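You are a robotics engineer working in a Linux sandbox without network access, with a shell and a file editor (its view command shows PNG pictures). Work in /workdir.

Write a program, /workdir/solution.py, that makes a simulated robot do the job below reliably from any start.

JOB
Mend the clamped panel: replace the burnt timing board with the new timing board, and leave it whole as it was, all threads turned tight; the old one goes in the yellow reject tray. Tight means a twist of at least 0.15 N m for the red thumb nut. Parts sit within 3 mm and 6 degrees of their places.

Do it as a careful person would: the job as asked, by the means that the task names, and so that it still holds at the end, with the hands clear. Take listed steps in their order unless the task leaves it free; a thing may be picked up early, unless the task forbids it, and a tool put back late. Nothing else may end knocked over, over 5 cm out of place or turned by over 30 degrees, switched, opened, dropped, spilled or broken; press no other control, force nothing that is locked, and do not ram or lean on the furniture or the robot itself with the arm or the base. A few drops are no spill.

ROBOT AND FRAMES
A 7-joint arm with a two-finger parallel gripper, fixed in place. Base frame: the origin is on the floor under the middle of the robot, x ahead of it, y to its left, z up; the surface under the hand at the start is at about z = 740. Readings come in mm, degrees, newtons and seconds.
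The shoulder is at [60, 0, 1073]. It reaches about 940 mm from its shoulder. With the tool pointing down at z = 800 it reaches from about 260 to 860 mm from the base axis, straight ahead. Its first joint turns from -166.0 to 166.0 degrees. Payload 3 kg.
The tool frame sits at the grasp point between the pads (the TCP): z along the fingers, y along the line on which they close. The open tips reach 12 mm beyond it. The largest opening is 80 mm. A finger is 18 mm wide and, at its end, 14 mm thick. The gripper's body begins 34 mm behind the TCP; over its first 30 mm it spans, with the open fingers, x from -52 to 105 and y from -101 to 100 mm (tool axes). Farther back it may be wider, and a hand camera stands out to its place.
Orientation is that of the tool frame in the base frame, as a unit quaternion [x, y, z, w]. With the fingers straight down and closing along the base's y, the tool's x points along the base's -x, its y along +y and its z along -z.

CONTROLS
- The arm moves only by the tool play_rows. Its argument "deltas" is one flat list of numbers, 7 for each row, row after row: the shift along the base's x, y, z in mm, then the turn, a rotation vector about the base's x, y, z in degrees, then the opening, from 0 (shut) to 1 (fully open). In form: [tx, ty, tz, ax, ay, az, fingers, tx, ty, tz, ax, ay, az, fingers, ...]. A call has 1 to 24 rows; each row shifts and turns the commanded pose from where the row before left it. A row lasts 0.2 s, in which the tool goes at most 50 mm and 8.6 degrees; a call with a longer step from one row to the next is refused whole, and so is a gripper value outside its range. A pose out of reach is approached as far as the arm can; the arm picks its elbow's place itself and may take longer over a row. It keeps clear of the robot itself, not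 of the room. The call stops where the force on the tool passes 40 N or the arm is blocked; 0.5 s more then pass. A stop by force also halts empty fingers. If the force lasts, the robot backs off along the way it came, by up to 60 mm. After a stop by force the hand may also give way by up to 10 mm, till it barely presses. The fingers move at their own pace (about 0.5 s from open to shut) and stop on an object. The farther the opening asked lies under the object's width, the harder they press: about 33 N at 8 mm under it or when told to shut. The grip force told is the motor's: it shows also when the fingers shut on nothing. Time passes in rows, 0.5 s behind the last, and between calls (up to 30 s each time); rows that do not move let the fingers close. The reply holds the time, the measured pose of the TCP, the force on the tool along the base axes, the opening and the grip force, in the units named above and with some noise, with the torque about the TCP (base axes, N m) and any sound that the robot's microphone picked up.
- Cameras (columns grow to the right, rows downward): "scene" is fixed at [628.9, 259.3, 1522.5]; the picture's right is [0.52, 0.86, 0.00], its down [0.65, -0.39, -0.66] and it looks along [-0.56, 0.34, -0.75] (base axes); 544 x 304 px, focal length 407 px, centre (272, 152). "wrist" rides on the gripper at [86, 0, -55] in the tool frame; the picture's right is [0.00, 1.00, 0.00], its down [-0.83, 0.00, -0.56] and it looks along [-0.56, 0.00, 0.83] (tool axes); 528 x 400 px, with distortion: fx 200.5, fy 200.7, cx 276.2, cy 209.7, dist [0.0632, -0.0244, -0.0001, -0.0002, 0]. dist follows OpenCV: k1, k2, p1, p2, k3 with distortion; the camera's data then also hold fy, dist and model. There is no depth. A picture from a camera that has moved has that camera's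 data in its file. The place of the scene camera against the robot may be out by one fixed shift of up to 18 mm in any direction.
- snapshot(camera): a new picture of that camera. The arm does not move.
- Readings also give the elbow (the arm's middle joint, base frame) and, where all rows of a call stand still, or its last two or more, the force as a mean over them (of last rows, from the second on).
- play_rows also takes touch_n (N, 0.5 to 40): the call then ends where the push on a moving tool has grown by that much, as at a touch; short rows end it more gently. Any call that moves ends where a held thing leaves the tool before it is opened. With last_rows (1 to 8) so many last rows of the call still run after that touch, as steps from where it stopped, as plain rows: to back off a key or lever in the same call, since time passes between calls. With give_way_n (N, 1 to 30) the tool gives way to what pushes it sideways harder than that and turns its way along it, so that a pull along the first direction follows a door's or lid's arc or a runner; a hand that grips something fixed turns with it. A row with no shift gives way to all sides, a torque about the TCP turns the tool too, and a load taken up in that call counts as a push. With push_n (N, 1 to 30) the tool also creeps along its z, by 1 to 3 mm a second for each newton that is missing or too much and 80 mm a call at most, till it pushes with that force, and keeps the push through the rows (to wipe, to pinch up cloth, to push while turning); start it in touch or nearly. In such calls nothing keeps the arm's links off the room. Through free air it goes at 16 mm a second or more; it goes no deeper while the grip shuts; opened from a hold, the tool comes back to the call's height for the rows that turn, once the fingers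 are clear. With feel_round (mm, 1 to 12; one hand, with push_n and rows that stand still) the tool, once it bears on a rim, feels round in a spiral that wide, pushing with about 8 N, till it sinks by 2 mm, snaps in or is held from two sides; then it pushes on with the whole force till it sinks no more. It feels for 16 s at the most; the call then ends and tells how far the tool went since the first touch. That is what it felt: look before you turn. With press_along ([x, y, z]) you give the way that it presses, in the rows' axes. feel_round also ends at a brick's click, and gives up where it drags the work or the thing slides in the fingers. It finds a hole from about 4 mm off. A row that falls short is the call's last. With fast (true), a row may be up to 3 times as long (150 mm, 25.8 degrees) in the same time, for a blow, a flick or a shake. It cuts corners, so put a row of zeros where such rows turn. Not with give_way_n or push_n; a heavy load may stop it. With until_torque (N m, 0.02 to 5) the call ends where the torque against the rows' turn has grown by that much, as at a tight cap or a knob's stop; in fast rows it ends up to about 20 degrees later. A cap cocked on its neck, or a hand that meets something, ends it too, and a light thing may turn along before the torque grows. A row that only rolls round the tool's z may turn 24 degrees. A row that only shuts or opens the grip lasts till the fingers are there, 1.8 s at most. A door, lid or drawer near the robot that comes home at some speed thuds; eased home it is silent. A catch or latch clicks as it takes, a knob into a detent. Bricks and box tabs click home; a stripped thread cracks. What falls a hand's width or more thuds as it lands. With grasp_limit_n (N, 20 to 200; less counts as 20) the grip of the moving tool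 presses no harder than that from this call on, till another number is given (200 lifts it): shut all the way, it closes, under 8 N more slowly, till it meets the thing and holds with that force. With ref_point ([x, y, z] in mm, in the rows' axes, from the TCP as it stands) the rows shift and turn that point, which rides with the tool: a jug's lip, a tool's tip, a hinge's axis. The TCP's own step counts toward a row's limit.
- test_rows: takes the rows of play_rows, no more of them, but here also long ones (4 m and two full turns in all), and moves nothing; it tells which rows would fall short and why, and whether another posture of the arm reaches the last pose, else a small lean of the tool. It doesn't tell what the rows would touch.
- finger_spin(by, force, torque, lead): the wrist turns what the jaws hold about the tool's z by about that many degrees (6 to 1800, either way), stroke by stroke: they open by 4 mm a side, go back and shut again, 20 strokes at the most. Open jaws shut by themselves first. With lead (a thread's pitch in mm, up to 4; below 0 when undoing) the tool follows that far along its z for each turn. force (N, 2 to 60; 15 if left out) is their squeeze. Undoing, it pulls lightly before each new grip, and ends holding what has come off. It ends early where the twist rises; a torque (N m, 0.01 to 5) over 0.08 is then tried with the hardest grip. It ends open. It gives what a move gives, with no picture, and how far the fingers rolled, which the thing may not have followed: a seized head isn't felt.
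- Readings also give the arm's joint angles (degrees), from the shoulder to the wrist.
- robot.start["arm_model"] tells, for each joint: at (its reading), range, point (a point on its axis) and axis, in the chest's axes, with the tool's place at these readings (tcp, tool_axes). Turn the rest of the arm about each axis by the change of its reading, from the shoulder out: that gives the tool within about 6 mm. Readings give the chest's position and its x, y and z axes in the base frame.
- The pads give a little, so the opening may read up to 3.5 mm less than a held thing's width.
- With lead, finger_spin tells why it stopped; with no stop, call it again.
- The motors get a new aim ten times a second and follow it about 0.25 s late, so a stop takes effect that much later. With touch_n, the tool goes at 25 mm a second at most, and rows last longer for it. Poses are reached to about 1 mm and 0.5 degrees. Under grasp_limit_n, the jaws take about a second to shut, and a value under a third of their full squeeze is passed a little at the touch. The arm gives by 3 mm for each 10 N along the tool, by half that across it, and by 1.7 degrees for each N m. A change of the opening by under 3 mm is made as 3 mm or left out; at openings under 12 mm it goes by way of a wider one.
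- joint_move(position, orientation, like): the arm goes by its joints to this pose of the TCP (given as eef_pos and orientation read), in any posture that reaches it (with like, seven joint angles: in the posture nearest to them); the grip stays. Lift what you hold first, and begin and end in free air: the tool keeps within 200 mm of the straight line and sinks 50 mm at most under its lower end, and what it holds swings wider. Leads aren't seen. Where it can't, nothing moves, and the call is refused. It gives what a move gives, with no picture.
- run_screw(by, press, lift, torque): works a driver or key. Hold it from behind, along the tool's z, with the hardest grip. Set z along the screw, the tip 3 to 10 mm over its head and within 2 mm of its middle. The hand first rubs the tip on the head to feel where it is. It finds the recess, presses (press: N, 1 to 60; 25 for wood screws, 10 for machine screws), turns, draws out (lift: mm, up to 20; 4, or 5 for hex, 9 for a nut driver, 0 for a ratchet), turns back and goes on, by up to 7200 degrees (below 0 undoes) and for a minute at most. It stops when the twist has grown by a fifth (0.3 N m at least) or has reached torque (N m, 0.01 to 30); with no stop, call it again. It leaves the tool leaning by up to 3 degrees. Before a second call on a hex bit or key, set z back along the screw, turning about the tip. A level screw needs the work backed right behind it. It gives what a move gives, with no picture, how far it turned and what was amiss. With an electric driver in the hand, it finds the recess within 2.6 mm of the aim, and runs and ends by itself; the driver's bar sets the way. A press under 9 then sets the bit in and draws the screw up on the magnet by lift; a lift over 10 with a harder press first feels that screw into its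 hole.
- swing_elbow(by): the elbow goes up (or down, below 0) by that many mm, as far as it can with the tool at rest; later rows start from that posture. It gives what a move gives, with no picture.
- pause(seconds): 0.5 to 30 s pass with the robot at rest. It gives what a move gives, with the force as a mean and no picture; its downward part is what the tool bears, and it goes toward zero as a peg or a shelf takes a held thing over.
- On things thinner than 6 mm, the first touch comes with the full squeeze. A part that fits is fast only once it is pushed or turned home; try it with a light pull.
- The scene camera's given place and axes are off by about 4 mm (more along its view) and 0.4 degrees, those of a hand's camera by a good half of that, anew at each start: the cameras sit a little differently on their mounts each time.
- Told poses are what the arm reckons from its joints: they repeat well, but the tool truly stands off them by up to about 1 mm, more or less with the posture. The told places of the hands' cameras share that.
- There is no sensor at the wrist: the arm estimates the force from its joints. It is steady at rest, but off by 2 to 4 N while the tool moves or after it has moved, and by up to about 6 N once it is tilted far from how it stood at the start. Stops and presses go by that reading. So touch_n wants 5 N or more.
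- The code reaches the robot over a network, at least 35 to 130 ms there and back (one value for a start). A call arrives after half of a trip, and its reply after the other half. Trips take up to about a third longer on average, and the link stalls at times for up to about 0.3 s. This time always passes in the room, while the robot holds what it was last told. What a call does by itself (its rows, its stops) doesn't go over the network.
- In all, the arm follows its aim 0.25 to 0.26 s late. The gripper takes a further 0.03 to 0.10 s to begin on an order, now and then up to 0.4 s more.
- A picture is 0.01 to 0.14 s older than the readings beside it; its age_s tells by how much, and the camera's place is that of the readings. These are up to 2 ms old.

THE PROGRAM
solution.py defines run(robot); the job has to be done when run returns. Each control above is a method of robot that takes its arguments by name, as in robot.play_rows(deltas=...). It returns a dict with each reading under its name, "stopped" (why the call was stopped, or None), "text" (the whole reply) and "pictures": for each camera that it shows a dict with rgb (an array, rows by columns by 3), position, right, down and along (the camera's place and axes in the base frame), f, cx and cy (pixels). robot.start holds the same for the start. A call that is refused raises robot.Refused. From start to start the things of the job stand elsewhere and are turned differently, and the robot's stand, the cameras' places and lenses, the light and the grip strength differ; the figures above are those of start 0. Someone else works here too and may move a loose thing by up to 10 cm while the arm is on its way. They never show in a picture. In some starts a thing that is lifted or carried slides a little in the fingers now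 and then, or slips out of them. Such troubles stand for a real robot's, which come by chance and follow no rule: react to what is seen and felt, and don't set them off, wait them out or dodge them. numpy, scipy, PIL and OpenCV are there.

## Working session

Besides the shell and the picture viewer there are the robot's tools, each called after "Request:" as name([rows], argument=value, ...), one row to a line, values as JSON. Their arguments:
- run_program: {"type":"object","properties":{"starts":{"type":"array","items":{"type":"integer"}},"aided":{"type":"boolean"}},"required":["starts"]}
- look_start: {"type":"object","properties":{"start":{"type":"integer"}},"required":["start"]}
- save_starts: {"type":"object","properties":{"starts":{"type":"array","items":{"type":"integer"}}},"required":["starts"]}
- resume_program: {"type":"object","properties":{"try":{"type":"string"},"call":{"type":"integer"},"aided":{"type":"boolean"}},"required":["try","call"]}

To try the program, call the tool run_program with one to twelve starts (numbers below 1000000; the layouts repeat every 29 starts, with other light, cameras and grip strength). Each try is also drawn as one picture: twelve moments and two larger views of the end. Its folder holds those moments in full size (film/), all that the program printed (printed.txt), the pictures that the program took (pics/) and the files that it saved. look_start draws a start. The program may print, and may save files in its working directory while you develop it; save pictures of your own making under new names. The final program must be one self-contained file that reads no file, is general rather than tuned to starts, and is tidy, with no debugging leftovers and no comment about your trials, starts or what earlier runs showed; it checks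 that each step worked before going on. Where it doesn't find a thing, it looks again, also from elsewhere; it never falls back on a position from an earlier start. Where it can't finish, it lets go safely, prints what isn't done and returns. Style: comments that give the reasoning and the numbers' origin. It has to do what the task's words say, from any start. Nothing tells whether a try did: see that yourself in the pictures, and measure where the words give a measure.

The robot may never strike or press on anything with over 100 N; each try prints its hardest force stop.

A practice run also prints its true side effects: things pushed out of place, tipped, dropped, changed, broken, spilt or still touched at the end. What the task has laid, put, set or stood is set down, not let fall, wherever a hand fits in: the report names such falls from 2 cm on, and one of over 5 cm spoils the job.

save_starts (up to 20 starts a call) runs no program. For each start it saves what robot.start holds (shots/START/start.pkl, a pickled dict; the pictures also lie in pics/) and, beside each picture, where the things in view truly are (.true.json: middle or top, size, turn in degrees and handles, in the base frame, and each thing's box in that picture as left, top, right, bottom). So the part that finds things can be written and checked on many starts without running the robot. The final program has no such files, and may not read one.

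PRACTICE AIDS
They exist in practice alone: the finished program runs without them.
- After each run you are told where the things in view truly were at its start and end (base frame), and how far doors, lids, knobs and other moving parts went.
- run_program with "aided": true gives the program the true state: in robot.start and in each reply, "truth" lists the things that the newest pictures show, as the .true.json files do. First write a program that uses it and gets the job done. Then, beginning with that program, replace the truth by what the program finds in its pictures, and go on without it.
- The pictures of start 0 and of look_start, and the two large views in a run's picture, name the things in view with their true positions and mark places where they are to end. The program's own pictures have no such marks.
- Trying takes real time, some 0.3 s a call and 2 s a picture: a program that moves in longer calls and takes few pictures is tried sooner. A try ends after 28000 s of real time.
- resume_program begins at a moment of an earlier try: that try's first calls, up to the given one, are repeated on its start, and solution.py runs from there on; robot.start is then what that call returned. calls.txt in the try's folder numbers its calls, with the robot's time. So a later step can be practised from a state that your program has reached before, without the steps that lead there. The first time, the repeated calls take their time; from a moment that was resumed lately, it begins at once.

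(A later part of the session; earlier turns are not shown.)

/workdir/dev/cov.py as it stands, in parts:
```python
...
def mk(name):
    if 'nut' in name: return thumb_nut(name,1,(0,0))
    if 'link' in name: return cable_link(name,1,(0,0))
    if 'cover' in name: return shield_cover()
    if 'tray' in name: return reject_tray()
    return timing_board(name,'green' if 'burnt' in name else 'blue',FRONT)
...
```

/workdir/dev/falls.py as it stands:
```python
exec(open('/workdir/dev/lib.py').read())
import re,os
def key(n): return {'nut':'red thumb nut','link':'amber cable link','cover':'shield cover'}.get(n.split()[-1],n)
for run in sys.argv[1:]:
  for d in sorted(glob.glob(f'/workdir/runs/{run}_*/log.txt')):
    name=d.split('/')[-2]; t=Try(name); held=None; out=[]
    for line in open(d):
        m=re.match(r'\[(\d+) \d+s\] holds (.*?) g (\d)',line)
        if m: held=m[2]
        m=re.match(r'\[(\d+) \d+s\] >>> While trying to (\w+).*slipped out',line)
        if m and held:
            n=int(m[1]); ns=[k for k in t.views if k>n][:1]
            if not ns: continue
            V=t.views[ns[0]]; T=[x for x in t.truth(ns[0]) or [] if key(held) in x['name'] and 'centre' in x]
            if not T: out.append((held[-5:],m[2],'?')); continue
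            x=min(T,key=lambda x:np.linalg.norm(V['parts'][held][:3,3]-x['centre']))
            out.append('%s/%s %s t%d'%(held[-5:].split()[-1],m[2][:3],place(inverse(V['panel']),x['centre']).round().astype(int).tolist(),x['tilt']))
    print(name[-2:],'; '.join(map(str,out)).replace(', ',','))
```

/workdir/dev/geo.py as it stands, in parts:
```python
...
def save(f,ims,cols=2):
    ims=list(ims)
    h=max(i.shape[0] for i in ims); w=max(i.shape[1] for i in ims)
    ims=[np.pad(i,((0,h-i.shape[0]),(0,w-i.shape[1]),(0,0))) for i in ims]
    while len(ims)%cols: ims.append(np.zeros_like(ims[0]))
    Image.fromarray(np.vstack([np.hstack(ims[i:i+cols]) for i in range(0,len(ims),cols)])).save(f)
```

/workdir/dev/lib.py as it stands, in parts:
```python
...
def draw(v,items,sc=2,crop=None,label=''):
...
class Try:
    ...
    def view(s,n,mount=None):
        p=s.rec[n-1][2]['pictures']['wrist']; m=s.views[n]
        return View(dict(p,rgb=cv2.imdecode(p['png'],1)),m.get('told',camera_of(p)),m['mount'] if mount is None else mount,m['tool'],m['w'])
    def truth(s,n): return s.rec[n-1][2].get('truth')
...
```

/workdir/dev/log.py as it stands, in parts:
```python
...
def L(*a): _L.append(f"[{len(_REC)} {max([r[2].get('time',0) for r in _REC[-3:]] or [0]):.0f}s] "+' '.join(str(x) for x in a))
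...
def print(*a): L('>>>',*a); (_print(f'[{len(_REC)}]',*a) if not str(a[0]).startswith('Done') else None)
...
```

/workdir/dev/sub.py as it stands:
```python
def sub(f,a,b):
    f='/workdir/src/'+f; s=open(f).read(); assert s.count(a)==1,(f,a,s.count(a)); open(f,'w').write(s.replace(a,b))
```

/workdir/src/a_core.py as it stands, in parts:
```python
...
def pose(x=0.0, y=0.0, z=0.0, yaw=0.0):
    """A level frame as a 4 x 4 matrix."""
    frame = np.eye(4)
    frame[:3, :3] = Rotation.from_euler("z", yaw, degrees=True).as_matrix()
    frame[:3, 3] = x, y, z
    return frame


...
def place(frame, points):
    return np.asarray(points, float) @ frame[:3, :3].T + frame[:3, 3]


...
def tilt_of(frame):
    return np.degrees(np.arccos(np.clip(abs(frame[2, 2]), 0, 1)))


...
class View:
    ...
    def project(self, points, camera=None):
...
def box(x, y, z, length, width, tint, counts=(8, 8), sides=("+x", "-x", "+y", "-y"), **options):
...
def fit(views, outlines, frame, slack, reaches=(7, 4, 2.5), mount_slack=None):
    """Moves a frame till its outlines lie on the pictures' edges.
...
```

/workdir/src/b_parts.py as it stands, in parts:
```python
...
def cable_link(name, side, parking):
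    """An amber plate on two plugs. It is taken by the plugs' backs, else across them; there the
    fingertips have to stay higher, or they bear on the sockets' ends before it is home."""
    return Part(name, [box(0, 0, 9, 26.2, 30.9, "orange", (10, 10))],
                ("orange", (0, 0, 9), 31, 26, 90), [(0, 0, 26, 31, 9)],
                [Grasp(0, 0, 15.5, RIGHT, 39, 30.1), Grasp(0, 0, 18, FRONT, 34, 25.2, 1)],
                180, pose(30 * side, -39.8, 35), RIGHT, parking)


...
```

Request:
run_program(starts=[118,125,126,127,128,129,130,131,132,133,134,135], aided=true)

```text
start 118: the program ran to its end; ended at 768 s after 465 calls; force stops 0; side effects: none; picture: runs/043_start118/film.png
truly, at the start (base frame, mm): new timing board middle [647.0, 212.0, 761.0], turned -13.0 degrees; shield cover middle [546.0, 503.0, 789.0], turned -45.0 degrees; red thumb nut middle [528.0, 552.0, 797.0], turned -45.0 degrees; red thumb nut middle [594.0, 485.0, 797.0], turned -45.0 degrees; yellow reject tray top [745.0, 363.0, 744.0], turned 135.0 degrees
truly, at the end (base frame, mm): shield cover middle [546.0, 503.0, 789.0], turned -45.0 degrees; red thumb nut middle [528.0, 552.0, 797.0], turned -23.0 degrees; red thumb nut middle [594.0, 485.0, 797.0], turned 1.0 degrees; burnt timing board middle [746.0, 364.0, 747.0], turned 45.0 degrees; yellow reject tray top [745.0, 363.0, 744.0], turned 135.0 degrees; timing board leaflet middle [800.0, 599.0, 873.0], turned -49.0 degrees; yellow reject tray middle [745.0, 363.0, 751.0], turned -45.0 degrees; clear lens middle [445.0, 711.0, 755.0], turned 135.0 degrees; clear lens middle [477.0, 743.0, 755.0], turned 135.0 degrees; board rest middle [647.0, 212.0, 749.0], turned -13.0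 degrees; push rivet middle [509.0, 775.0, 751.0], turned 135.0 degrees; clear lens middle [414.0, 742.0, 755.0], turned 135.0 degrees; corner guide middle [541.0, 807.0, 760.0], turned -45.0 degrees; clear lens middle [446.0, 774.0, 755.0], turned 135.0 degrees; push rivet middle [478.0, 806.0, 751.0], turned 135.0 degrees; pink parts mat middle [478.0, 806.0, 745.0], turned -45.0 degrees
truly, parts that move: small brown carton left wall turns from 90 (shut) to 0 (open) degrees: 2 at the start, 2 to 2 on the way, 2 at the end; small brown carton left top flap turns from 90 (shut) to 0 (open) degrees: 0 at the start, 0 to 0 on the way, 0 at the end; small brown carton left bottom flap turns from 90 (shut) to 0 (open) degrees: 0 at the start, 0 to 0 on the way, 0 at the end; small brown carton front bottom flap turns from 90 (shut) to 0 (open) degrees: 0 at the start, 0 to 0 on the way, 0 at the end; small brown carton front top flap turns from 90 (shut) to 0 (open) degrees: 0 at the start, 0 to 0 on the way, 0 at the end
end

start 125: the program ran to its end; ended at 853 s after 502 calls; force stops 0; side effects: none; picture: runs/043_start125/film.png
truly, at the start (base frame, mm): new timing board middle [399.0, 568.0, 761.0], turned 20.0 degrees; shield cover middle [130.0, 691.0, 789.0], turned 0.0 degrees; amber cable link middle [100.0, 673.0, 780.0], turned 0.0 degrees; amber cable link middle [160.0, 673.0, 780.0], turned 0.0 degrees; red thumb nut middle [83.0, 713.0, 797.0], turned 0.0 degrees; red thumb nut middle [177.0, 713.0, 797.0], turned 0.0 degrees; yellow reject tray top [370.0, 733.0, 744.0], turned 180.0 degrees; board rest middle [399.0, 568.0, 749.0], turned 20.0 degrees
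truly, at the end (base frame, mm): shield cover middle [130.0, 691.0, 789.0], turned 0.0 degrees; red thumb nut middle [83.0, 713.0, 797.0], turned 27.0 degrees; red thumb nut middle [177.0, 713.0, 797.0], turned 33.0 degrees; burnt timing board middle [370.0, 731.0, 747.0], turned 89.0 degrees; yellow reject tray top [370.0, 733.0, 744.0], turned 180.0 degrees; yellow reject tray middle [370.0, 733.0, 751.0], turned 0.0 degrees; timing board leaflet middle [253.0, 1007.0, 873.0], turned -13.0 degrees; board rest middle [399.0, 568.0, 749.0], turned 20.0 degrees; clear lens middle [-88.0, 813.0, 755.0], turned 180.0 degrees; push rivet middle [-88.0, 858.0, 751.0], turned 180.0 degrees; clear lens middle [-132.0, 768.0, 755.0], turned 180.0 degrees; corner guide middle [-88.0, 903.0, 760.0], turned 0.0 degrees; push rivet middle [-132.0, 858.0, 751.0], turned 180.0 degrees; pink parts mat middle [-132.0, 858.0, 745.0], turned 0.0 degrees; corner guide middle [-88.0, 948.0, 760.0], turned 0.0 degrees; clear lens middle [-176.0, 768.0, 755.0], turned 180.0 degrees
truly, parts that move: small brown carton left wall turns from 90 (shut) to 0 (open) degrees: 2 at the start, 2 to 2 on the way, 2 at the end; small brown carton left top flap turns from 90 (shut) to 0 (open) degrees: 0 at the start, 0 to 0 on the way, 0 at the end; small brown carton left bottom flap turns from 90 (shut) to 0 (open) degrees: 0 at the start, 0 to 0 on the way, 0 at the end; small brown carton front bottom flap turns from 90 (shut) to 0 (open) degrees: 0 at the start, 0 to 0 on the way, 0 at the end; small brown carton front top flap turns from 90 (shut) to 0 (open) degrees: 0 at the start, 0 to 0 on the way, 0 at the end
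[277] While trying to plug in the left cable link: the left cable link has slid in the fingers.
[294] While trying to plug in the left cable link: the left cable link has slid in the fingers.
end

start 126: the program ran to its end; ended at 885 s after 532 calls; force stops 0; side effects: none; picture: runs/043_start126/film.png
truly, at the start (base frame, mm): new timing board middle [339.0, 569.0, 761.0], turned -14.0 degrees; shield cover middle [130.0, 691.0, 789.0], turned 0.0 degrees; amber cable link middle [160.0, 673.0, 780.0], turned 0.0 degrees; red thumb nut middle [83.0, 713.0, 797.0], turned 0.0 degrees; red thumb nut middle [177.0, 713.0, 797.0], turned 0.0 degrees; yellow reject tray top [370.0, 733.0, 744.0], turned -180.0 degrees; board rest middle [339.0, 569.0, 749.0], turned -14.0 degrees
truly, at the end (base frame, mm): shield cover middle [129.0, 691.0, 789.0], turned 0.0 degrees; red thumb nut middle [83.0, 713.0, 797.0], turned 46.0 degrees; red thumb nut middle [177.0, 713.0, 797.0], turned 34.0 degrees; burnt timing board middle [370.0, 734.0, 747.0], turned 90.0 degrees; yellow reject tray top [370.0, 733.0, 744.0], turned -180.0 degrees; yellow reject tray middle [370.0, 733.0, 751.0], turned 0.0 degrees; board rest middle [339.0, 569.0, 749.0], turned -14.0 degrees; timing board leaflet middle [248.0, 991.0, 873.0], turned 10.0 degrees; clear lens middle [-88.0, 768.0, 755.0], turned -180.0 degrees; clear lens middle [-88.0, 813.0, 755.0], turned -180.0 degrees; push rivet middle [-88.0, 858.0, 751.0], turned -180.0 degrees; clear lens middle [-132.0, 768.0, 755.0], turned -180.0 degrees; corner guide middle [-88.0, 903.0, 760.0], turned 0.0 degrees; clear lens middle [-132.0, 813.0, 755.0], turned -180.0 degrees; push rivet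 middle [-132.0, 858.0, 751.0], turned -180.0 degrees; pink parts mat middle [-132.0, 858.0, 745.0], turned 0.0 degrees
truly, parts that move: small brown carton left bottom flap turns from 90 (shut) to 0 (open) degrees: 0 at the start, 0 to 0 on the way, 0 at the end; small brown carton left wall turns from 90 (shut) to 0 (open) degrees: 2 at the start, 2 to 2 on the way, 2 at the end; small brown carton left top flap turns from 90 (shut) to 0 (open) degrees: 0 at the start, 0 to 0 on the way, 0 at the end; small brown carton front bottom flap turns from 90 (shut) to 0 (open) degrees: 0 at the start, 0 to 0 on the way, 0 at the end; small brown carton front top flap turns from 90 (shut) to 0 (open) degrees: 0 at the start, 0 to 0 on the way, 0 at the end
end

start 127: the program ran to its end; ended at 819 s after 494 calls; force stops 0; side effects: none; picture: runs/043_start127/film.png
truly, at the start (base frame, mm): new timing board middle [364.0, 583.0, 761.0], turned 5.0 degrees; shield cover middle [80.0, 691.0, 789.0], turned 0.0 degrees; red thumb nut middle [33.0, 713.0, 797.0], turned 0.0 degrees; red thumb nut middle [127.0, 713.0, 797.0], turned 0.0 degrees; yellow reject tray top [320.0, 733.0, 744.0], turned 180.0 degrees; board rest middle [364.0, 583.0, 749.0], turned 5.0 degrees
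truly, at the end (base frame, mm): shield cover middle [80.0, 691.0, 789.0], turned 0.0 degrees; red thumb nut middle [33.0, 713.0, 797.0], turned 60.0 degrees; red thumb nut middle [127.0, 713.0, 797.0], turned 65.0 degrees; burnt timing board middle [321.0, 733.0, 747.0], turned 90.0 degrees; yellow reject tray top [320.0, 733.0, 744.0], turned 180.0 degrees; yellow reject tray middle [320.0, 733.0, 751.0], turned 0.0 degrees; timing board leaflet middle [207.0, 1002.0, 873.0], turned -17.0 degrees; clear lens middle [-138.0, 768.0, 755.0], turned 180.0 degrees; board rest middle [364.0, 583.0, 749.0], turned 5.0 degrees; clear lens middle [-138.0, 813.0, 755.0], turned 180.0 degrees; push rivet middle [-138.0, 858.0, 751.0], turned 180.0 degrees; clear lens middle [-182.0, 768.0, 755.0], turned 180.0 degrees; corner guide middle [-138.0, 903.0, 760.0], turned 0.0 degrees; clear lens middle [-182.0, 813.0, 755.0], turned 180.0 degrees; push rivet middle [-182.0, 858.0, 751.0], turned 180.0 degrees; pink parts mat middle [-182.0, 858.0, 745.0], turned 0.0 degrees
truly, parts that move: small brown carton left bottom flap turns from 90 (shut) to 0 (open) degrees: 0 at the start, 0 to 0 on the way, 0 at the end; small brown carton left wall turns from 90 (shut) to 0 (open) degrees: 2 at the start, 2 to 2 on the way, 2 at the end; small brown carton left top flap turns from 90 (shut) to 0 (open) degrees: 0 at the start, 0 to 0 on the way, 0 at the end; small brown carton front bottom flap turns from 90 (shut) to 0 (open) degrees: 0 at the start, 0 to 0 on the way, 0 at the end; small brown carton front top flap turns from 90 (shut) to 0 (open) degrees: 0 at the start, 0 to 0 on the way, 0 at the end
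end

start 128: the program ran to its end; ended at 777 s after 491 calls; force stops 0; side effects: none; picture: runs/043_start128/film.png
truly, at the start (base frame, mm): new timing board middle [250.0, 462.0, 761.0], turned -9.0 degrees; shield cover middle [80.0, 641.0, 789.0], turned 0.0 degrees; red thumb nut middle [33.0, 663.0, 797.0], turned 0.0 degrees; red thumb nut middle [127.0, 663.0, 797.0], turned 0.0 degrees; yellow reject tray top [320.0, 683.0, 744.0], turned -180.0 degrees; small brown carton left bottom flap middle [530.0, 493.0, 748.0], turned to 0.0 degrees (shut 90.0, open 0.0); small brown carton front bottom flap middle [565.0, 489.0, 742.0], turned to 0.0 degrees (shut 90.0, open 0.0); board rest middle [250.0, 462.0, 749.0], turned -9.0 degrees; small brown carton left wall middle [530.0, 573.0, 748.0], turned to 2.0 degrees (shut 90.0, open 0.0); small brown carton middle [565.0, 573.0, 742.0], turned 0.0 degrees; small brown carton back bottom flap middle [715.0, 489.0, 751.0], turned to 0.0 degrees (shut 90.0, open 0.0); small brown carton left top flap middle [530.0, 653.0, 748.0], turned to 0.0 degrees (shut 90.0, open 0.0); small brown carton front top flap middle [565.0, 657.0, 742.0], turned to 0.0 degrees (shut 90.0, open 0.0)
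truly, at the end (base frame, mm): shield cover middle [79.0, 641.0, 789.0], turned 0.0 degrees; red thumb nut middle [33.0, 663.0, 797.0], turned 56.0 degrees; red thumb nut middle [127.0, 663.0, 797.0], turned 62.0 degrees; burnt timing board middle [321.0, 681.0, 747.0], turned 90.0 degrees; yellow reject tray top [320.0, 683.0, 744.0], turned -180.0 degrees; timing board leaflet middle [225.0, 893.0, 873.0], turned -2.0 degrees; yellow reject tray middle [320.0, 683.0, 751.0], turned 0.0 degrees; board rest middle [250.0, 462.0, 749.0], turned -9.0 degrees; clear lens middle [-138.0, 718.0, 755.0], turned -180.0 degrees; clear lens middle [-138.0, 763.0, 755.0], turned -180.0 degrees; push rivet middle [-138.0, 808.0, 751.0], turned -180.0 degrees; clear lens middle [-182.0, 718.0, 755.0], turned -180.0 degrees; corner guide middle [-138.0, 853.0, 760.0], turned 0.0 degrees; clear lens middle [-182.0, 763.0, 755.0], turned -180.0 degrees; push rivet middle [-182.0, 808.0, 751.0], turned -180.0 degrees; pink parts mat middle [-182.0, 808.0, 745.0], turned 0.0 degrees
truly, parts that move: small brown carton left bottom flap turns from 90 (shut) to 0 (open) degrees: 0 at the start, 0 to 0 on the way, 0 at the end; small brown carton front bottom flap turns from 90 (shut) to 0 (open) degrees: 0 at the start, 0 to 0 on the way, 0 at the end; small brown carton left wall turns from 90 (shut) to 0 (open) degrees: 2 at the start, 2 to 2 on the way, 2 at the end; small brown carton back bottom flap turns from 90 (shut) to 0 (open) degrees: 0 at the start, 0 to 0 on the way, 0 at the end; small brown carton left top flap turns from 90 (shut) to 0 (open) degrees: 0 at the start, 0 to 0 on the way, 0 at the end; small brown carton front top flap turns from 90 (shut) to 0 (open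) degrees: 0 at the start, 0 to 0 on the way, 0 at the end
end

start 129: the program ran to its end; ended at 765 s after 467 calls; force stops 0; side effects: none; picture: runs/043_start129/film.png
truly, at the start (base frame, mm): new timing board middle [214.0, 527.0, 761.0], turned 27.0 degrees; shield cover middle [30.0, 691.0, 789.0], turned 0.0 degrees; amber cable link middle [0.0, 673.0, 780.0], turned 0.0 degrees; amber cable link middle [60.0, 673.0, 780.0], turned 0.0 degrees; red thumb nut middle [-17.0, 713.0, 797.0], turned 0.0 degrees; red thumb nut middle [77.0, 713.0, 797.0], turned 0.0 degrees; yellow reject tray top [270.0, 733.0, 744.0], turned -180.0 degrees
truly, at the end (base frame, mm): shield cover middle [30.0, 691.0, 789.0], turned 0.0 degrees; red thumb nut middle [-17.0, 713.0, 797.0], turned 60.0 degrees; red thumb nut middle [77.0, 713.0, 797.0], turned 56.0 degrees; burnt timing board middle [272.0, 734.0, 747.0], turned -90.0 degrees; yellow reject tray top [270.0, 733.0, 744.0], turned -180.0 degrees; yellow reject tray middle [270.0, 733.0, 751.0], turned 0.0 degrees; board rest middle [214.0, 527.0, 749.0], turned 27.0 degrees; timing board leaflet middle [129.0, 1007.0, 873.0], turned 5.0 degrees; clear lens middle [-188.0, 768.0, 755.0], turned -180.0 degrees; clear lens middle [-188.0, 813.0, 755.0], turned -180.0 degrees; push rivet middle [-188.0, 858.0, 751.0], turned -180.0 degrees; clear lens middle [-232.0, 768.0, 755.0], turned -180.0 degrees; corner guide middle [-188.0, 903.0, 760.0], turned 0.0 degrees; clear lens middle [-232.0, 813.0, 755.0], turned -180.0 degrees; push rivet middle [-232.0, 858.0, 751.0], turned -180.0 degrees; pink parts mat middle [-232.0, 858.0, 745.0], turned 0.0 degrees
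truly, parts that move: small brown carton left wall turns from 90 (shut) to 0 (open) degrees: 2 at the start, 2 to 2 on the way, 2 at the end; small brown carton left top flap turns from 90 (shut) to 0 (open) degrees: 0 at the start, 0 to 0 on the way, 0 at the end; small brown carton left bottom flap turns from 90 (shut) to 0 (open) degrees: 0 at the start, 0 to 0 on the way, 0 at the end; small brown carton front bottom flap turns from 90 (shut) to 0 (open) degrees: 0 at the start, 0 to 0 on the way, 0 at the end; small brown carton front top flap turns from 90 (shut) to 0 (open) degrees: 0 at the start, 0 to 0 on the way, 0 at the end
[174] While trying to take off the left thumb nut: it slipped out of the fingers.
end

start 130: the program ran to its end; ended at 759 s after 481 calls; force stops 0; side effects: none; picture: runs/043_start130/film.png
truly, at the start (base frame, mm): new timing board middle [452.0, 547.0, 761.0], turned -12.0 degrees; shield cover middle [180.0, 641.0, 789.0], turned 0.0 degrees; red thumb nut middle [133.0, 663.0, 797.0], turned 0.0 degrees; red thumb nut middle [227.0, 663.0, 797.0], turned 0.0 degrees; yellow reject tray top [420.0, 683.0, 744.0], turned 180.0 degrees; clear lens middle [-38.0, 718.0, 755.0], turned 180.0 degrees; clear lens middle [-82.0, 718.0, 755.0], turned 180.0 degrees; clear lens middle [-126.0, 718.0, 755.0], turned 180.0 degrees; clear lens middle [-38.0, 763.0, 755.0], turned 180.0 degrees; clear lens middle [-82.0, 763.0, 755.0], turned 180.0 degrees; clear lens middle [-126.0, 763.0, 755.0], turned 180.0 degrees; push rivet middle [-38.0, 808.0, 751.0], turned 180.0 degrees; push rivet middle [-82.0, 808.0, 751.0], turned 180.0 degrees; push rivet middle [-126.0, 808.0, 751.0], turned 180.0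 degrees; pink parts mat middle [-82.0, 808.0, 745.0], turned 0.0 degrees
truly, at the end (base frame, mm): shield cover middle [181.0, 642.0, 789.0], turned 0.0 degrees; red thumb nut middle [133.0, 663.0, 797.0], turned 34.0 degrees; red thumb nut middle [227.0, 663.0, 797.0], turned 45.0 degrees; burnt timing board middle [420.0, 680.0, 747.0], turned 89.0 degrees; yellow reject tray top [420.0, 683.0, 744.0], turned 180.0 degrees; timing board leaflet middle [263.0, 909.0, 873.0], turned 5.0 degrees; yellow reject tray middle [420.0, 683.0, 751.0], turned 0.0 degrees; board rest middle [452.0, 547.0, 749.0], turned -12.0 degrees; clear lens middle [-38.0, 718.0, 755.0], turned 180.0 degrees; clear lens middle [-38.0, 763.0, 755.0], turned 180.0 degrees; push rivet middle [-38.0, 808.0, 751.0], turned 180.0 degrees; clear lens middle [-82.0, 718.0, 755.0], turned 180.0 degrees; corner guide middle [-38.0, 853.0, 760.0], turned 0.0 degrees; clear lens middle [-82.0, 763.0, 755.0], turned 180.0 degrees; push rivet middle [-82.0, 808.0, 751.0], turned 180.0 degrees; pink parts mat middle [-82.0, 808.0, 745.0], turned 0.0 degrees
truly, parts that move: small brown carton left wall turns from 90 (shut) to 0 (open) degrees: 2 at the start, 2 to 2 on the way, 2 at the end; small brown carton left top flap turns from 90 (shut) to 0 (open) degrees: 0 at the start, 0 to 0 on the way, 0 at the end; small brown carton front top flap turns from 90 (shut) to 0 (open) degrees: 0 at the start, 0 to 0 on the way, 0 at the end; small brown carton left bottom flap turns from 90 (shut) to 0 (open) degrees: 0 at the start, 0 to 0 on the way, 0 at the end; small brown carton front bottom flap turns from 90 (shut) to 0 (open) degrees: 0 at the start, 0 to 0 on the way, 0 at the end; small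 brown carton back top flap turns from 90 (shut) to 0 (open) degrees: 0 at the start, 0 to 0 on the way, 0 at the end
end

start 131: the program ran to its end; ended at 750 s after 471 calls; force stops 0; side effects: none; picture: runs/043_start131/film.png
truly, at the start (base frame, mm): new timing board middle [357.0, 476.0, 761.0], turned 19.0 degrees; shield cover middle [180.0, 641.0, 789.0], turned 0.0 degrees; red thumb nut middle [133.0, 663.0, 797.0], turned 0.0 degrees; red thumb nut middle [227.0, 663.0, 797.0], turned 0.0 degrees; yellow reject tray top [420.0, 683.0, 744.0], turned -180.0 degrees; clear lens middle [-126.0, 718.0, 755.0], turned -180.0 degrees; clear lens middle [-82.0, 718.0, 755.0], turned -180.0 degrees; clear lens middle [-38.0, 718.0, 755.0], turned -180.0 degrees
truly, at the end (base frame, mm): shield cover middle [181.0, 641.0, 789.0], turned 0.0 degrees; red thumb nut middle [133.0, 663.0, 797.0], turned 62.0 degrees; red thumb nut middle [227.0, 663.0, 797.0], turned 46.0 degrees; burnt timing board middle [421.0, 682.0, 747.0], turned 89.0 degrees; yellow reject tray top [420.0, 683.0, 744.0], turned -180.0 degrees; yellow reject tray middle [420.0, 683.0, 751.0], turned 0.0 degrees; timing board leaflet middle [320.0, 920.0, 873.0], turned -4.0 degrees; board rest middle [357.0, 476.0, 749.0], turned 19.0 degrees; clear lens middle [-38.0, 718.0, 755.0], turned -180.0 degrees; clear lens middle [-38.0, 763.0, 755.0], turned -180.0 degrees; push rivet middle [-38.0, 808.0, 751.0], turned -180.0 degrees; clear lens middle [-82.0, 718.0, 755.0], turned -180.0 degrees; corner guide middle [-38.0, 853.0, 760.0], turned 0.0 degrees; clear lens middle [-82.0, 763.0, 755.0], turned -180.0 degrees; push rivet middle [-82.0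, 808.0, 751.0], turned -180.0 degrees; pink parts mat middle [-82.0, 808.0, 745.0], turned 0.0 degrees
truly, parts that move: small brown carton left bottom flap turns from 90 (shut) to 0 (open) degrees: 0 at the start, 0 to 0 on the way, 0 at the end; small brown carton left wall turns from 90 (shut) to 0 (open) degrees: 2 at the start, 2 to 2 on the way, 2 at the end; small brown carton left top flap turns from 90 (shut) to 0 (open) degrees: 0 at the start, 0 to 0 on the way, 0 at the end; small brown carton front bottom flap turns from 90 (shut) to 0 (open) degrees: 0 at the start, 0 to 0 on the way, 0 at the end; small brown carton front top flap turns from 90 (shut) to 0 (open) degrees: 0 at the start, 0 to 0 on the way, 0 at the end
end

start 132: the program ran to its end; ended at 771 s after 476 calls; force stops 0; side effects: none; picture: runs/043_start132/film.png
truly, at the start (base frame, mm): new timing board middle [160.0, 538.0, 761.0], turned -10.0 degrees; shield cover middle [30.0, 691.0, 789.0], turned 0.0 degrees; red thumb nut middle [-17.0, 713.0, 797.0], turned 0.0 degrees; red thumb nut middle [77.0, 713.0, 797.0], turned 0.0 degrees; yellow reject tray top [270.0, 733.0, 744.0], turned 180.0 degrees; board rest middle [160.0, 538.0, 749.0], turned -10.0 degrees; clear lens middle [-188.0, 768.0, 755.0], turned 180.0 degrees; clear lens middle [-232.0, 768.0, 755.0], turned 180.0 degrees; clear lens middle [-276.0, 768.0, 755.0], turned 180.0 degrees
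truly, at the end (base frame, mm): shield cover middle [30.0, 691.0, 789.0], turned 0.0 degrees; red thumb nut middle [-17.0, 713.0, 797.0], turned 45.0 degrees; red thumb nut middle [77.0, 713.0, 797.0], turned 56.0 degrees; burnt timing board middle [271.0, 734.0, 747.0], turned -90.0 degrees; yellow reject tray top [270.0, 733.0, 744.0], turned 180.0 degrees; board rest middle [160.0, 538.0, 749.0], turned -10.0 degrees; yellow reject tray middle [270.0, 733.0, 751.0], turned 0.0 degrees; timing board leaflet middle [150.0, 973.0, 873.0], turned -6.0 degrees; clear lens middle [-188.0, 768.0, 755.0], turned 180.0 degrees; clear lens middle [-188.0, 813.0, 755.0], turned 180.0 degrees; push rivet middle [-188.0, 858.0, 751.0], turned 180.0 degrees; clear lens middle [-232.0, 768.0, 755.0], turned 180.0 degrees; corner guide middle [-188.0, 903.0, 760.0], turned 0.0 degrees; clear lens middle [-232.0, 813.0, 755.0], turned 180.0 degrees; push rivet middle [-232.0, 858.0, 751.0], turned 180.0 degrees; pink parts mat middle [-232.0, 858.0, 745.0], turned 0.0 degrees
truly, parts that move: small brown carton left bottom flap turns from 90 (shut) to 0 (open) degrees: 0 at the start, 0 to 0 on the way, 0 at the end; small brown carton left wall turns from 90 (shut) to 0 (open) degrees: 2 at the start, 2 to 2 on the way, 2 at the end; small brown carton left top flap turns from 90 (shut) to 0 (open) degrees: 0 at the start, 0 to 0 on the way, 0 at the end; small brown carton front bottom flap turns from 90 (shut) to 0 (open) degrees: 0 at the start, 0 to 0 on the way, 0 at the end; small brown carton front top flap turns from 90 (shut) to 0 (open) degrees: 0 at the start, 0 to 0 on the way, 0 at the end; small brown carton back bottom flap turns from 90 (shut) to 0 (open) degrees: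 0 at the start, 0 to 0 on the way, 0 at the end; small brown carton back wall turns from 90 (shut) to 0 (open) degrees: 178 at the start, 178 to 178 on the way, 178 at the end
end

start 133: the program ran to its end; ended at 787 s after 464 calls; force stops 0; side effects: none; picture: runs/043_start133/film.png
truly, at the start (base frame, mm): new timing board middle [247.0, 529.0, 761.0], turned 24.0 degrees; shield cover middle [30.0, 641.0, 789.0], turned 0.0 degrees; red thumb nut middle [-17.0, 663.0, 797.0], turned 0.0 degrees; red thumb nut middle [77.0, 663.0, 797.0], turned 0.0 degrees; yellow reject tray top [270.0, 683.0, 744.0], turned 180.0 degrees; small brown carton left bottom flap middle [480.0, 493.0, 748.0], turned to 0.0 degrees (shut 90.0, open 0.0); small brown carton front bottom flap middle [515.0, 489.0, 742.0], turned to 0.0 degrees (shut 90.0, open 0.0); board rest middle [247.0, 529.0, 749.0], turned 24.0 degrees; small brown carton left wall middle [480.0, 573.0, 748.0], turned to 2.0 degrees (shut 90.0, open 0.0); small brown carton middle [515.0, 573.0, 742.0], turned 0.0 degrees
truly, at the end (base frame, mm): shield cover middle [30.0, 641.0, 789.0], turned 0.0 degrees; red thumb nut middle [-17.0, 663.0, 797.0], turned 45.0 degrees; red thumb nut middle [77.0, 663.0, 797.0], turned 56.0 degrees; burnt timing board middle [269.0, 685.0, 747.0], turned 90.0 degrees; yellow reject tray top [270.0, 683.0, 744.0], turned 180.0 degrees; timing board leaflet middle [118.0, 914.0, 873.0], turned 5.0 degrees; yellow reject tray middle [270.0, 683.0, 751.0], turned 0.0 degrees; board rest middle [247.0, 529.0, 749.0], turned 24.0 degrees; clear lens middle [-188.0, 718.0, 755.0], turned 180.0 degrees; clear lens middle [-188.0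, 763.0, 755.0], turned 180.0 degrees; push rivet middle [-188.0, 808.0, 751.0], turned 180.0 degrees; clear lens middle [-232.0, 718.0, 755.0], turned 180.0 degrees; corner guide middle [-188.0, 853.0, 760.0], turned 0.0 degrees; clear lens middle [-232.0, 763.0, 755.0], turned 180.0 degrees; push rivet middle [-232.0, 808.0, 751.0], turned 180.0 degrees; pink parts mat middle [-232.0, 808.0, 745.0], turned 0.0 degrees
truly, parts that move: small brown carton left bottom flap turns from 90 (shut) to 0 (open) degrees: 0 at the start, 0 to 0 on the way, 0 at the end; small brown carton front bottom flap turns from 90 (shut) to 0 (open) degrees: 0 at the start, 0 to 0 on the way, 0 at the end; small brown carton left wall turns from 90 (shut) to 0 (open) degrees: 2 at the start, 2 to 2 on the way, 2 at the end; small brown carton left top flap turns from 90 (shut) to 0 (open) degrees: 0 at the start, 0 to 0 on the way, 0 at the end; small brown carton front top flap turns from 90 (shut) to 0 (open) degrees: 0 at the start, 0 to 0 on the way, 0 at the end
end

start 134: the program ran to its end; ended at 804 s after 487 calls; force stops 0; side effects: none; picture: runs/043_start134/film.png
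truly, at the start (base frame, mm): new timing board middle [626.0, 285.0, 761.0], turned -56.0 degrees; shield cover middle [510.0, 538.0, 789.0], turned -45.0 degrees; amber cable link middle [476.0, 547.0, 780.0], turned -45.0 degrees; amber cable link middle [518.0, 504.0, 780.0], turned -45.0 degrees; red thumb nut middle [492.0, 587.0, 797.0], turned -45.0 degrees; red thumb nut middle [559.0, 520.0, 797.0], turned -45.0 degrees; yellow reject tray top [709.0, 398.0, 744.0], turned 135.0 degrees; small brown carton left bottom flap middle [723.0, 115.0, 748.0], turned to 0.0 degrees (shut 90.0, open 0.0); board rest middle [626.0, 285.0, 749.0], turned -56.0 degrees; small brown carton front bottom flap middle [745.0, 88.0, 742.0], turned to 0.0 degrees (shut 90.0, open 0.0)
truly, at the end (base frame, mm): shield cover middle [510.0, 538.0, 789.0], turned -45.0 degrees; amber cable link middle [476.0, 547.0, 780.0], turned -45.0 degrees; amber cable link middle [518.0, 504.0, 780.0], turned -45.0 degrees; red thumb nut middle [492.0, 587.0, 797.0], turned -1.0 degrees; red thumb nut middle [559.0, 520.0, 797.0], turned 11.0 degrees; burnt timing board middle [707.0, 396.0, 747.0], turned 44.0 degrees; yellow reject tray top [709.0, 398.0, 744.0], turned 135.0 degrees; yellow reject tray middle [709.0, 398.0, 751.0], turned -45.0 degrees; timing board leaflet middle [800.0, 627.0, 873.0], turned -51.0 degrees; board rest middle [626.0, 285.0, 749.0], turned -56.0 degrees; clear lens middle [410.0, 747.0, 755.0], turned 135.0 degrees; clear lens middle [442.0, 779.0, 755.0], turned 135.0 degrees; push rivet middle [474.0, 810.0, 751.0], turned 135.0 degrees; clear lens middle [379.0, 778.0, 755.0], turned 135.0 degrees; corner guide middle [506.0, 842.0, 760.0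], turned -45.0 degrees; clear lens middle [411.0, 810.0, 755.0], turned 135.0 degrees
truly, parts that move: small brown carton left bottom flap turns from 90 (shut) to 0 (open) degrees: 0 at the start, 0 to 0 on the way, 0 at the end; small brown carton front bottom flap turns from 90 (shut) to 0 (open) degrees: 0 at the start, 0 to 0 on the way, 0 at the end; small brown carton left wall turns from 90 (shut) to 0 (open) degrees: 2 at the start, 2 to 2 on the way, 2 at the end; small brown carton left top flap turns from 90 (shut) to 0 (open) degrees: 0 at the start, 0 to 0 on the way, 0 at the end; small brown carton front top flap turns from 90 (shut) to 0 (open) degrees: 0 at the start, 0 to 0 on the way, 0 at the end
end

start 135: the program ran to its end; ended at 764 s after 469 calls; force stops 0; side effects: none; picture: runs/043_start135/film.png
truly, at the start (base frame, mm): new timing board middle [426.0, 457.0, 761.0], turned -6.0 degrees; shield cover middle [180.0, 591.0, 789.0], turned 0.0 degrees; red thumb nut middle [133.0, 613.0, 797.0], turned 0.0 degrees; red thumb nut middle [227.0, 613.0, 797.0], turned 0.0 degrees; yellow reject tray top [420.0, 633.0, 744.0], turned 180.0 degrees; clear lens middle [-126.0, 668.0, 755.0], turned 180.0 degrees; clear lens middle [-82.0, 668.0, 755.0], turned 180.0 degrees; clear lens middle [-38.0, 668.0, 755.0], turned 180.0 degrees; clear lens middle [-126.0, 713.0, 755.0], turned 180.0 degrees; clear lens middle [-82.0, 713.0, 755.0], turned 180.0 degrees; clear lens middle [-38.0, 713.0, 755.0], turned 180.0 degrees; push rivet middle [-126.0, 758.0, 751.0], turned 180.0 degrees
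truly, at the end (base frame, mm): shield cover middle [181.0, 591.0, 789.0], turned 0.0 degrees; red thumb nut middle [133.0, 613.0, 797.0], turned 45.0 degrees; red thumb nut middle [227.0, 613.0, 797.0], turned 45.0 degrees; burnt timing board middle [420.0, 633.0, 747.0], turned 90.0 degrees; yellow reject tray top [420.0, 633.0, 744.0], turned 180.0 degrees; yellow reject tray middle [420.0, 633.0, 751.0], turned 0.0 degrees; timing board leaflet middle [265.0, 898.0, 873.0], turned 7.0 degrees; board rest middle [426.0, 457.0, 749.0], turned -6.0 degrees; clear lens middle [-38.0, 668.0, 755.0], turned 180.0 degrees; clear lens middle [-38.0, 713.0, 755.0], turned 180.0 degrees; push rivet middle [-38.0, 758.0, 751.0], turned 180.0 degrees; clear lens middle [-82.0, 668.0, 755.0], turned 180.0 degrees; corner guide middle [-38.0, 803.0, 760.0], turned 0.0 degrees; clear lens middle [-82.0, 713.0, 755.0], turned 180.0 degrees; push rivet middle [-82.0, 758.0, 751.0], turned 180.0 degrees; pink parts mat middle [-82.0, 758.0, 745.0], turned 0.0 degrees
truly, parts that move: small brown carton left bottom flap turns from 90 (shut) to 0 (open) degrees: 0 at the start, 0 to 0 on the way, 0 at the end; small brown carton left wall turns from 90 (shut) to 0 (open) degrees: 2 at the start, 2 to 2 on the way, 2 at the end; small brown carton left top flap turns from 90 (shut) to 0 (open) degrees: 0 at the start, 0 to 0 on the way, 0 at the end; small brown carton front bottom flap turns from 90 (shut) to 0 (open) degrees: 0 at the start, 0 to 0 on the way, 0 at the end; small brown carton front top flap turns from 90 (shut) to 0 (open) degrees: 0 at the start, 0 to 0 on the way, 0 at the end; small brown carton back wall turns from 90 (shut) to 0 (open) degrees: 178 at the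 start, 178 to 178 on the way, 178 at the end
end
```

```bash
cd /workdir && grep -E "holds left cable|hold check left cable" runs/043_start125/log.txt | sed 's/  */ /g' | cut -c1-190 | tail -6; python dev/falls.py 043 | grep " ." ; python dev/audit.py 043 | grep -E "doubt|q |fit new.*feel|cover.*feel|tighten.*feel" | awk '{printf "%s\n",$0}' | sed 's/  */ /g' | grep -v "take off"
```

```text
[274 455s] holds left cable link g 0 tilt 0 w 30.4 in [-0.3 -0.1 15.5] sight [-0.5 -0.1 14.6 -0.8 4. ] TRUE in hand [-0.1 -0.5 10. ] yaw 0 tilt 1
[277 461s] hold check left cable link doubt 2.2 sight [-0.5 -0.1 14.6 -0.8 4. ] TRUE in hand [ 0.1 -0.1 11.9] yaw 0 tilt 1
[291 483s] holds left cable link g 0 tilt 0 w 30.4 in [-1.3 0.2 15.5] sight [-0.9 0.2 14.8 -1.1 3.9] TRUE in hand [-1.7 0.5 10.8] yaw 0 tilt 1
[294 489s] hold check left cable link doubt inf sight [-0.9 0.2 14.8 -1.1 3.9] TRUE in hand [-0.6 0.2 14.8] yaw 0 tilt 0
[309 511s] holds left cable link g 0 tilt 0 w 30.2 in [-0.7 0.4 15.2] sight [-0.7 0.4 14.6 0.5 3.8] TRUE in hand [-1. 0.2 10.6] yaw 0 tilt 1
[312 517s] hold check left cable link doubt 0.9 sight [-0.7 0.4 14.6 0.5 3.8] TRUE in hand [-0.9 -0.4 9.6] yaw 0 tilt 1
29 nut/tak [-97,-217,7] t0
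find panel and p q survey1 n12 0.89 +- 0.02 lo [0.84 0.87] hi [0.91 0.91]
fit new board doubt1 n12 0.00 +- 0.00 lo [0. 0.] hi [0. 0.]
fit new board feel1 n12 -0.22 +- 0.28 lo [-0.7 -0.6] hi [0.1 0.2]
fit new board feel2 n12 4.92 +- 0.31 lo [4.3 4.4] hi [5.2 5.3]
fit new board q held1 n12 0.88 +- 0.04 lo [0.83 0.83] hi [0.92 0.97]
fit new board q held2 n12 0.87 +- 0.04 lo [0.8 0.82] hi [0.92 0.92]
fit new board q loc1 n12 0.96 +- 0.02 lo [0.93 0.94] hi [0.98 0.99]
fit new board q loc2 n12 0.91 +- 0.02 lo [0.88 0.88] hi [0.93 0.94]
fit new board q second1 n12 0.95 +- 0.02 lo [0.9 0.93] hi [0.97 0.98]
lay burnt board doubt1 n12 0.00 +- 0.00 lo [0. 0.] hi [0. 0.]
lay burnt board q held1 n12 0.71 +- 0.03 lo [0.67 0.68] hi [0.74 0.77]
lay burnt board q held2 n12 0.76 +- 0.05 lo [0.67 0.69] hi [0.82 0.84]
lay burnt board q loc1 n12 0.95 +- 0.04 lo [0.84 0.91] hi [0.98 1. ]
lay burnt board q loc2 n12 0.91 +- 0.02 lo [0.86 0.89] hi [0.93 0.93]
lay burnt board q loc3 n13 0.87 +- 0.25 lo [0. 0.9] hi [0.97 0.97]
lay burnt board q second1 n12 0.73 +- 0.06 lo [0.64 0.67] hi [0.83 0.85]
plug in link doubt1 n23 0.67 +- 0.26 lo [0.3 0.3] hi [1.3 1.3]
plug in link q held1 n23 0.66 +- 0.17 lo [0.39 0.45] hi [0.96 0.96]
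plug in link q held2 n23 0.74 +- 0.16 lo [0.42 0.45] hi [0.96 1. ]
plug in link q loc1 n23 0.93 +- 0.05 lo [0.75 0.85] hi [0.97 1. ]
plug in link q loc2 n23 0.93 +- 0.04 lo [0.85 0.85] hi [0.97 0.97]
plug in link q second1 n23 0.92 +- 0.05 lo [0.8 0.82] hi [1. 1.]
put cover on doubt1 n12 0.00 +- 0.00 lo [0. 0.] hi [0. 0.]
put cover on feel1 n12 -0.05 +- 0.28 lo [-0.5 -0.5] hi [0.3 0.5]
put cover on feel2 n12 0.42 +- 0.11 lo [0.3 0.3] hi [0.6 0.6]
put cover on q held1 n12 0.77 +- 0.04 lo [0.71 0.72] hi [0.83 0.83]
put cover on q held2 n12 0.76 +- 0.05 lo [0.67 0.71] hi [0.81 0.82]
put cover on q loc1 n12 0.73 +- 0.06 lo [0.6 0.65] hi [0.79 0.82]
put cover on q loc2 n12 0.62 +- 0.05 lo [0.56 0.56] hi [0.68 0.71]
put cover on q second1 n12 0.88 +- 0.03 lo [0.8 0.85] hi [0.91 0.91]
tighten nut doubt1 n24 0.35 +- 0.22 lo [0.1 0.1] hi [0.7 1. ]
tighten nut feel1 n24 0.02 +- 0.33 lo [-0.8 -0.6] hi [0.7 0.8]
tighten nut feel2 n24 -0.73 +- 0.56 lo [-1.7 -1.7] hi [0.1 0.1]
tighten nut q held1 n24 0.71 +- 0.11 lo [0.47 0.54] hi [0.87 0.89]
tighten nut q held2 n24 0.79 +- 0.11 lo [0.62 0.64] hi [0.97 1. ]
tighten nut q loc1 n24 0.69 +- 0.05 lo [0.64 0.64] hi [0.76 0.86]
tighten nut q second1 n24 0.92 +- 0.05 lo [0.79 0.83] hi [1. 1.]
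```

```bash
cd /workdir && cat > dev/held.py <<'E'
__name__='x'
exec(open('/workdir/dev/cov.py').read())
want=sys.argv[1]; C=[]
for f in sorted(sum([glob.glob(f'/workdir/runs/{r}_*/log.txt') for r in sys.argv[2:]],[])):
    name=f.split('/')[-2]; t=None; L=open(f).read().split('\n')
    for i,l in enumerate(L):
        m=re.match(r'\[(\d+) \d+s\] (holds|hold check) (.*?) (g|doubt) ',l)
        if not m or want not in m[3]: continue
        q=float(L[i-1].split(' q ')[1]); C.append((q,name,int(m[1]),m[2],m[3]))
C.sort(); print(len(C)); 
E
cat >> dev/held.py <<'E'
ims=[]
for q,name,n,kind,pn in C[:6]+C[-2:]:
    t=Try(name); v=t.view(n); P=mk(pn); g=t.views[n]['parts'][pn]
    fr,q2,_=fit([v],P.outlines,g,(1.5,1.5,.5,1,1,2),(9,6,4,2.5)); c=v.project(fr[:3,3])
    ims.append(draw(v,[(P.outlines,fr)],2.5,(int(c[0])-62,int(c[1])-60,int(c[0])+62,int(c[1])+40),f'{name[-8:]} {n} {kind[-5:]} {q}'))
save('pics/m.png',ims,4)
E
python dev/held.py link 043
```

```text
76
```

View /workdir/pics/m.png

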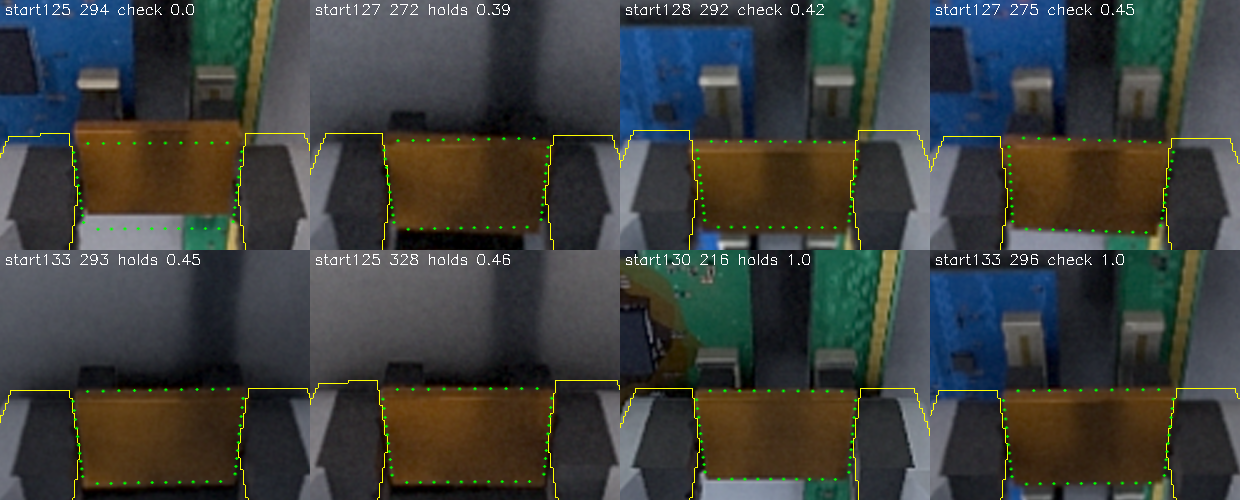

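```bash
cd /workdir && cat > dev/linkw.py <<'E'
__name__='x'
exec(open('/workdir/dev/cov.py').read())
H=[];Lc=[]
for f in sorted(sum([glob.glob(f'/workdir/runs/{r}_*/log.txt') for r in sys.argv[1:]],[])):
    name=f.split('/')[-2]; t=Try(name)
    for l in open(f):
        m=re.match(r'\[(\d+) \d+s\] (holds|hold check|located) (\w+ cable link)',l)
        if not m or 'inf' in l: continue
        n=int(m[1]); g=t.views[n]['parts'][m[3]]
        if m[2]=='located':
            x,y,z,yaw,tilt=map(float,re.search(r'\[([^\]]*)\]',l[m.end():])[1].split()); g=t.views[n]['panel']@pose(x,y,z,yaw)
        T=[x for x in t.truth(n) if 'amber' in x['name']]; c=min(T,key=lambda x:np.linalg.norm(g[:3,3]-x['centre']))['centre']
        (Lc if m[2]=='located' else H).append((t.view(n),g,np.array(c),m[2]))
for wall,length,z in [(0,26.2,9),(1,26.2,9),(1.6,26.2,9),(2.2,26.2,9),(1.6,25.8,9),(2.2,25.8,9),(1.6,25.4,9),(3,25.8,9),(None,26.2,9)]:
    O=[box(0,0,z,length,30.9,'orange',(10,10),wall=wall)]; out=''
    for S,args in ((H,((1.5,1.5,.5,1,1,2),(9,6,4,2.5))),(Lc,((4,4,1.5,.7,.7,5),))):
        R=[]
        for v,g,c,k in S:
            fr,q,_=fit([v],O,g,*args); R.append(np.r_[q,(place(fr,(0,0,4.5))-c)@v.tool[:3,:3],tilt_of(fr)])
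        R=np.array(R); out+=' | q %.2f lo %s err %s sd %s tilt %.1f'%(R[:,0].mean(),np.sort(R[:,0])[[0,3]].round(2),R[:,1:4].mean(0).round(1),R[:,1:4].std(0).round(1),R[:,4].mean())
    print(wall,length,out)
E
python dev/linkw.py 043 | sed 's/  */ /g'
```

```text
0 26.2 | q 0.76 lo [0.39 0.46] err [0.4 0.2 0.4] sd [1.1 0.5 0.8] tilt 3.1 | q 0.93 lo [0.8 0.85] err [ 0.2 -0.1 -0.6] sd [0.6 0.4 0.5] tilt 0.1
1 26.2 | q 0.87 lo [0.62 0.71] err [-0.4 0.2 0.4] sd [1.1 0.5 0.7] tilt 2.2 | q 0.92 lo [0.78 0.82] err [-0.1 -0.1 -0.3] sd [0.6 0.4 0.5] tilt 0.3
1.6 26.2 | q 0.91 lo [0.75 0.76] err [-0.9 0.1 0.5] sd [1.1 0.5 0.7] tilt 1.5 | q 0.92 lo [0.8 0.82] err [-0.2 -0.1 -0.1] sd [0.6 0.4 0.5] tilt 0.4
2.2 26.2 | q 0.91 lo [0.67 0.76] err [-1.3 0.1 0.6] sd [1.1 0.5 0.7] tilt 0.8 | q 0.91 lo [0.78 0.82] err [-0.4 -0.1 0. ] sd [0.6 0.4 0.5] tilt 0.5
1.6 25.8 | q 0.88 lo [0.6 0.74] err [-0.8 0.1 0.4] sd [1.1 0.5 0.7] tilt 1.9 | q 0.93 lo [0.8 0.85] err [-0.1 -0.1 -0.5] sd [0.6 0.4 0.5] tilt 0.1
2.2 25.8 | q 0.91 lo [0.75 0.77] err [-1.2 0.1 0.5] sd [1.1 0.5 0.7] tilt 1.2 | q 0.93 lo [0.72 0.85] err [-0.2 -0.1 -0.3] sd [0.6 0.4 0.5] tilt 0.2
1.6 25.4 | q 0.86 lo [0.52 0.62] err [-0.6 0.2 0.3] sd [1.1 0.5 0.7] tilt 2.3 | q 0.91 lo [0.78 0.82] err [ 0.1 -0.1 -0.9] sd [0.6 0.4 0.5] tilt 0.4
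3 25.8 | q 0.91 lo [0.73 0.76] err [-1.9 0.1 0.6] sd [1.1 0.5 0.7] tilt 0.6 | q 0.91 lo [0.75 0.82] err [-0.5 -0.1 -0.1] sd [0.6 0.4 0.5] tilt 0.4
None 26.2 | q 0.80 lo [0. 0.] err [-1.4 0.1 0.7] sd [1.2 0.5 0.7] tilt 0.4 | q 0.96 lo [0.83 0.9 ] err [ 0.2 -0.1 -0.6] sd [0.6 0.4 0.5] tilt 0.1
```

```bash
cd /workdir && python - <<'E'
exec(open('/workdir/dev/sub.py').read())
sub('b_parts.py','''[box(0, 0, 9, 26.2, 30.9, "orange", (10, 10))],''','''[box(0, 0, 9, 26.2, 30.9, "orange", (10, 10), wall=1.6)],''')
E
python dev/falls.py 02{5,6,7,8,9} 03{0,1,2,3,4,5,6,7} 2>/dev/null | grep -o -E "(nut|link)/[a-z]+ \[[^]]*\] t[0-9]+" | sort | tr '\n' ';'; echo; grep -l -E "slipped out" runs/0[2-4]*/printed.txt runs/0[2-4]*/log.txt 2>/dev/null | cut -d/ -f2 | sort -u | while read d; do if ! grep -q "^DROP=dict" runs/$d/solution.py; then grep -h "slipped out" runs/$d/printed.txt | sed "s/.*trying to //; s/: it.*//; s/^/$d /"; fi; done | tr '\n' ';'
```

```text
link/plu [-30,-40,40] t0;link/plu [-30,-40,40] t0;link/plu [-30,-40,40] t0;link/plu [-30,-40,40] t0;link/plu [-30,-40,41] t0;link/plu [58,-166,4] t0;link/tak [-14,-53,35] t7;link/tak [14,-130,4] t180;link/tak [19,-154,3] t0;link/tak [30,-40,41] t0;nut/tak [-13,-139,6] t180;nut/tak [-35,-125,9] t0;nut/tak [-56,-24,56] t3;nut/tak [-76,-78,31] t90;nut/tak [-80,-77,26] t0;nut/tak [8,-59,56] t0;nut/tig [-100,-126,6] t0;nut/tig [-79,-81,27] t0;nut/tig [-99,-124,6] t0;nut/tig [11,-59,56] t0;
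027_start17 fit the new timing board;027_start8 put the shield cover on;028_start39 put the shield cover on;028_start43 fit the new timing board;039_start119 put the shield cover on;040_start104 take off the right thumb nut;043_start129 take off the left thumb nut;
```

```bash
cd /workdir && python dev/falls.py 03{3,4,5,6,7} 2>/dev/null | grep -E "(nut|link)/[a-z]+ \[[^]]*\] t(90|180)" | cut -c1-2 | while read s; do for d in runs/03[3-7]_start$s; do if grep -q "Stopped" $d/log.txt; then echo "== $d"; grep -E ">>> (While|Stopped)" $d/log.txt | sed 's/  */ /g; s/While trying to //; s/Not done.*//' | cut -c1-120 | tail -5; fi; done; done
```

```text
== runs/034_start59
[129 194s] >>> take off the right thumb nut: the fingers came down on something.
[141 209s] >>> take off the right thumb nut: the fingers came down on something.
[151 222s] >>> take off the right thumb nut: the fingers came down on something.
[162 236s] >>> take off the right thumb nut: the fingers came down on something.
[164 239s] >>> Stopped: it went wrong seven times. 
== runs/034_start65
[347 536s] >>> plug in the left cable link: the fingers came down on something.
[355 546s] >>> plug in the left cable link: the fingers came down on something.
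[364 556s] >>> plug in the left cable link: the fingers came down on something.
[372 566s] >>> plug in the left cable link: the fingers came down on something.
[374 569s] >>> Stopped: it went wrong seven times. 
== runs/034_start66
[95 151s] >>> take off the right thumb nut: it slipped out of the fingers.
[186 303s] >>> take off the left thumb nut: it slipped out of the fingers.
[197 319s] >>> Stopped: the left thumb nut wasn't found. 
```

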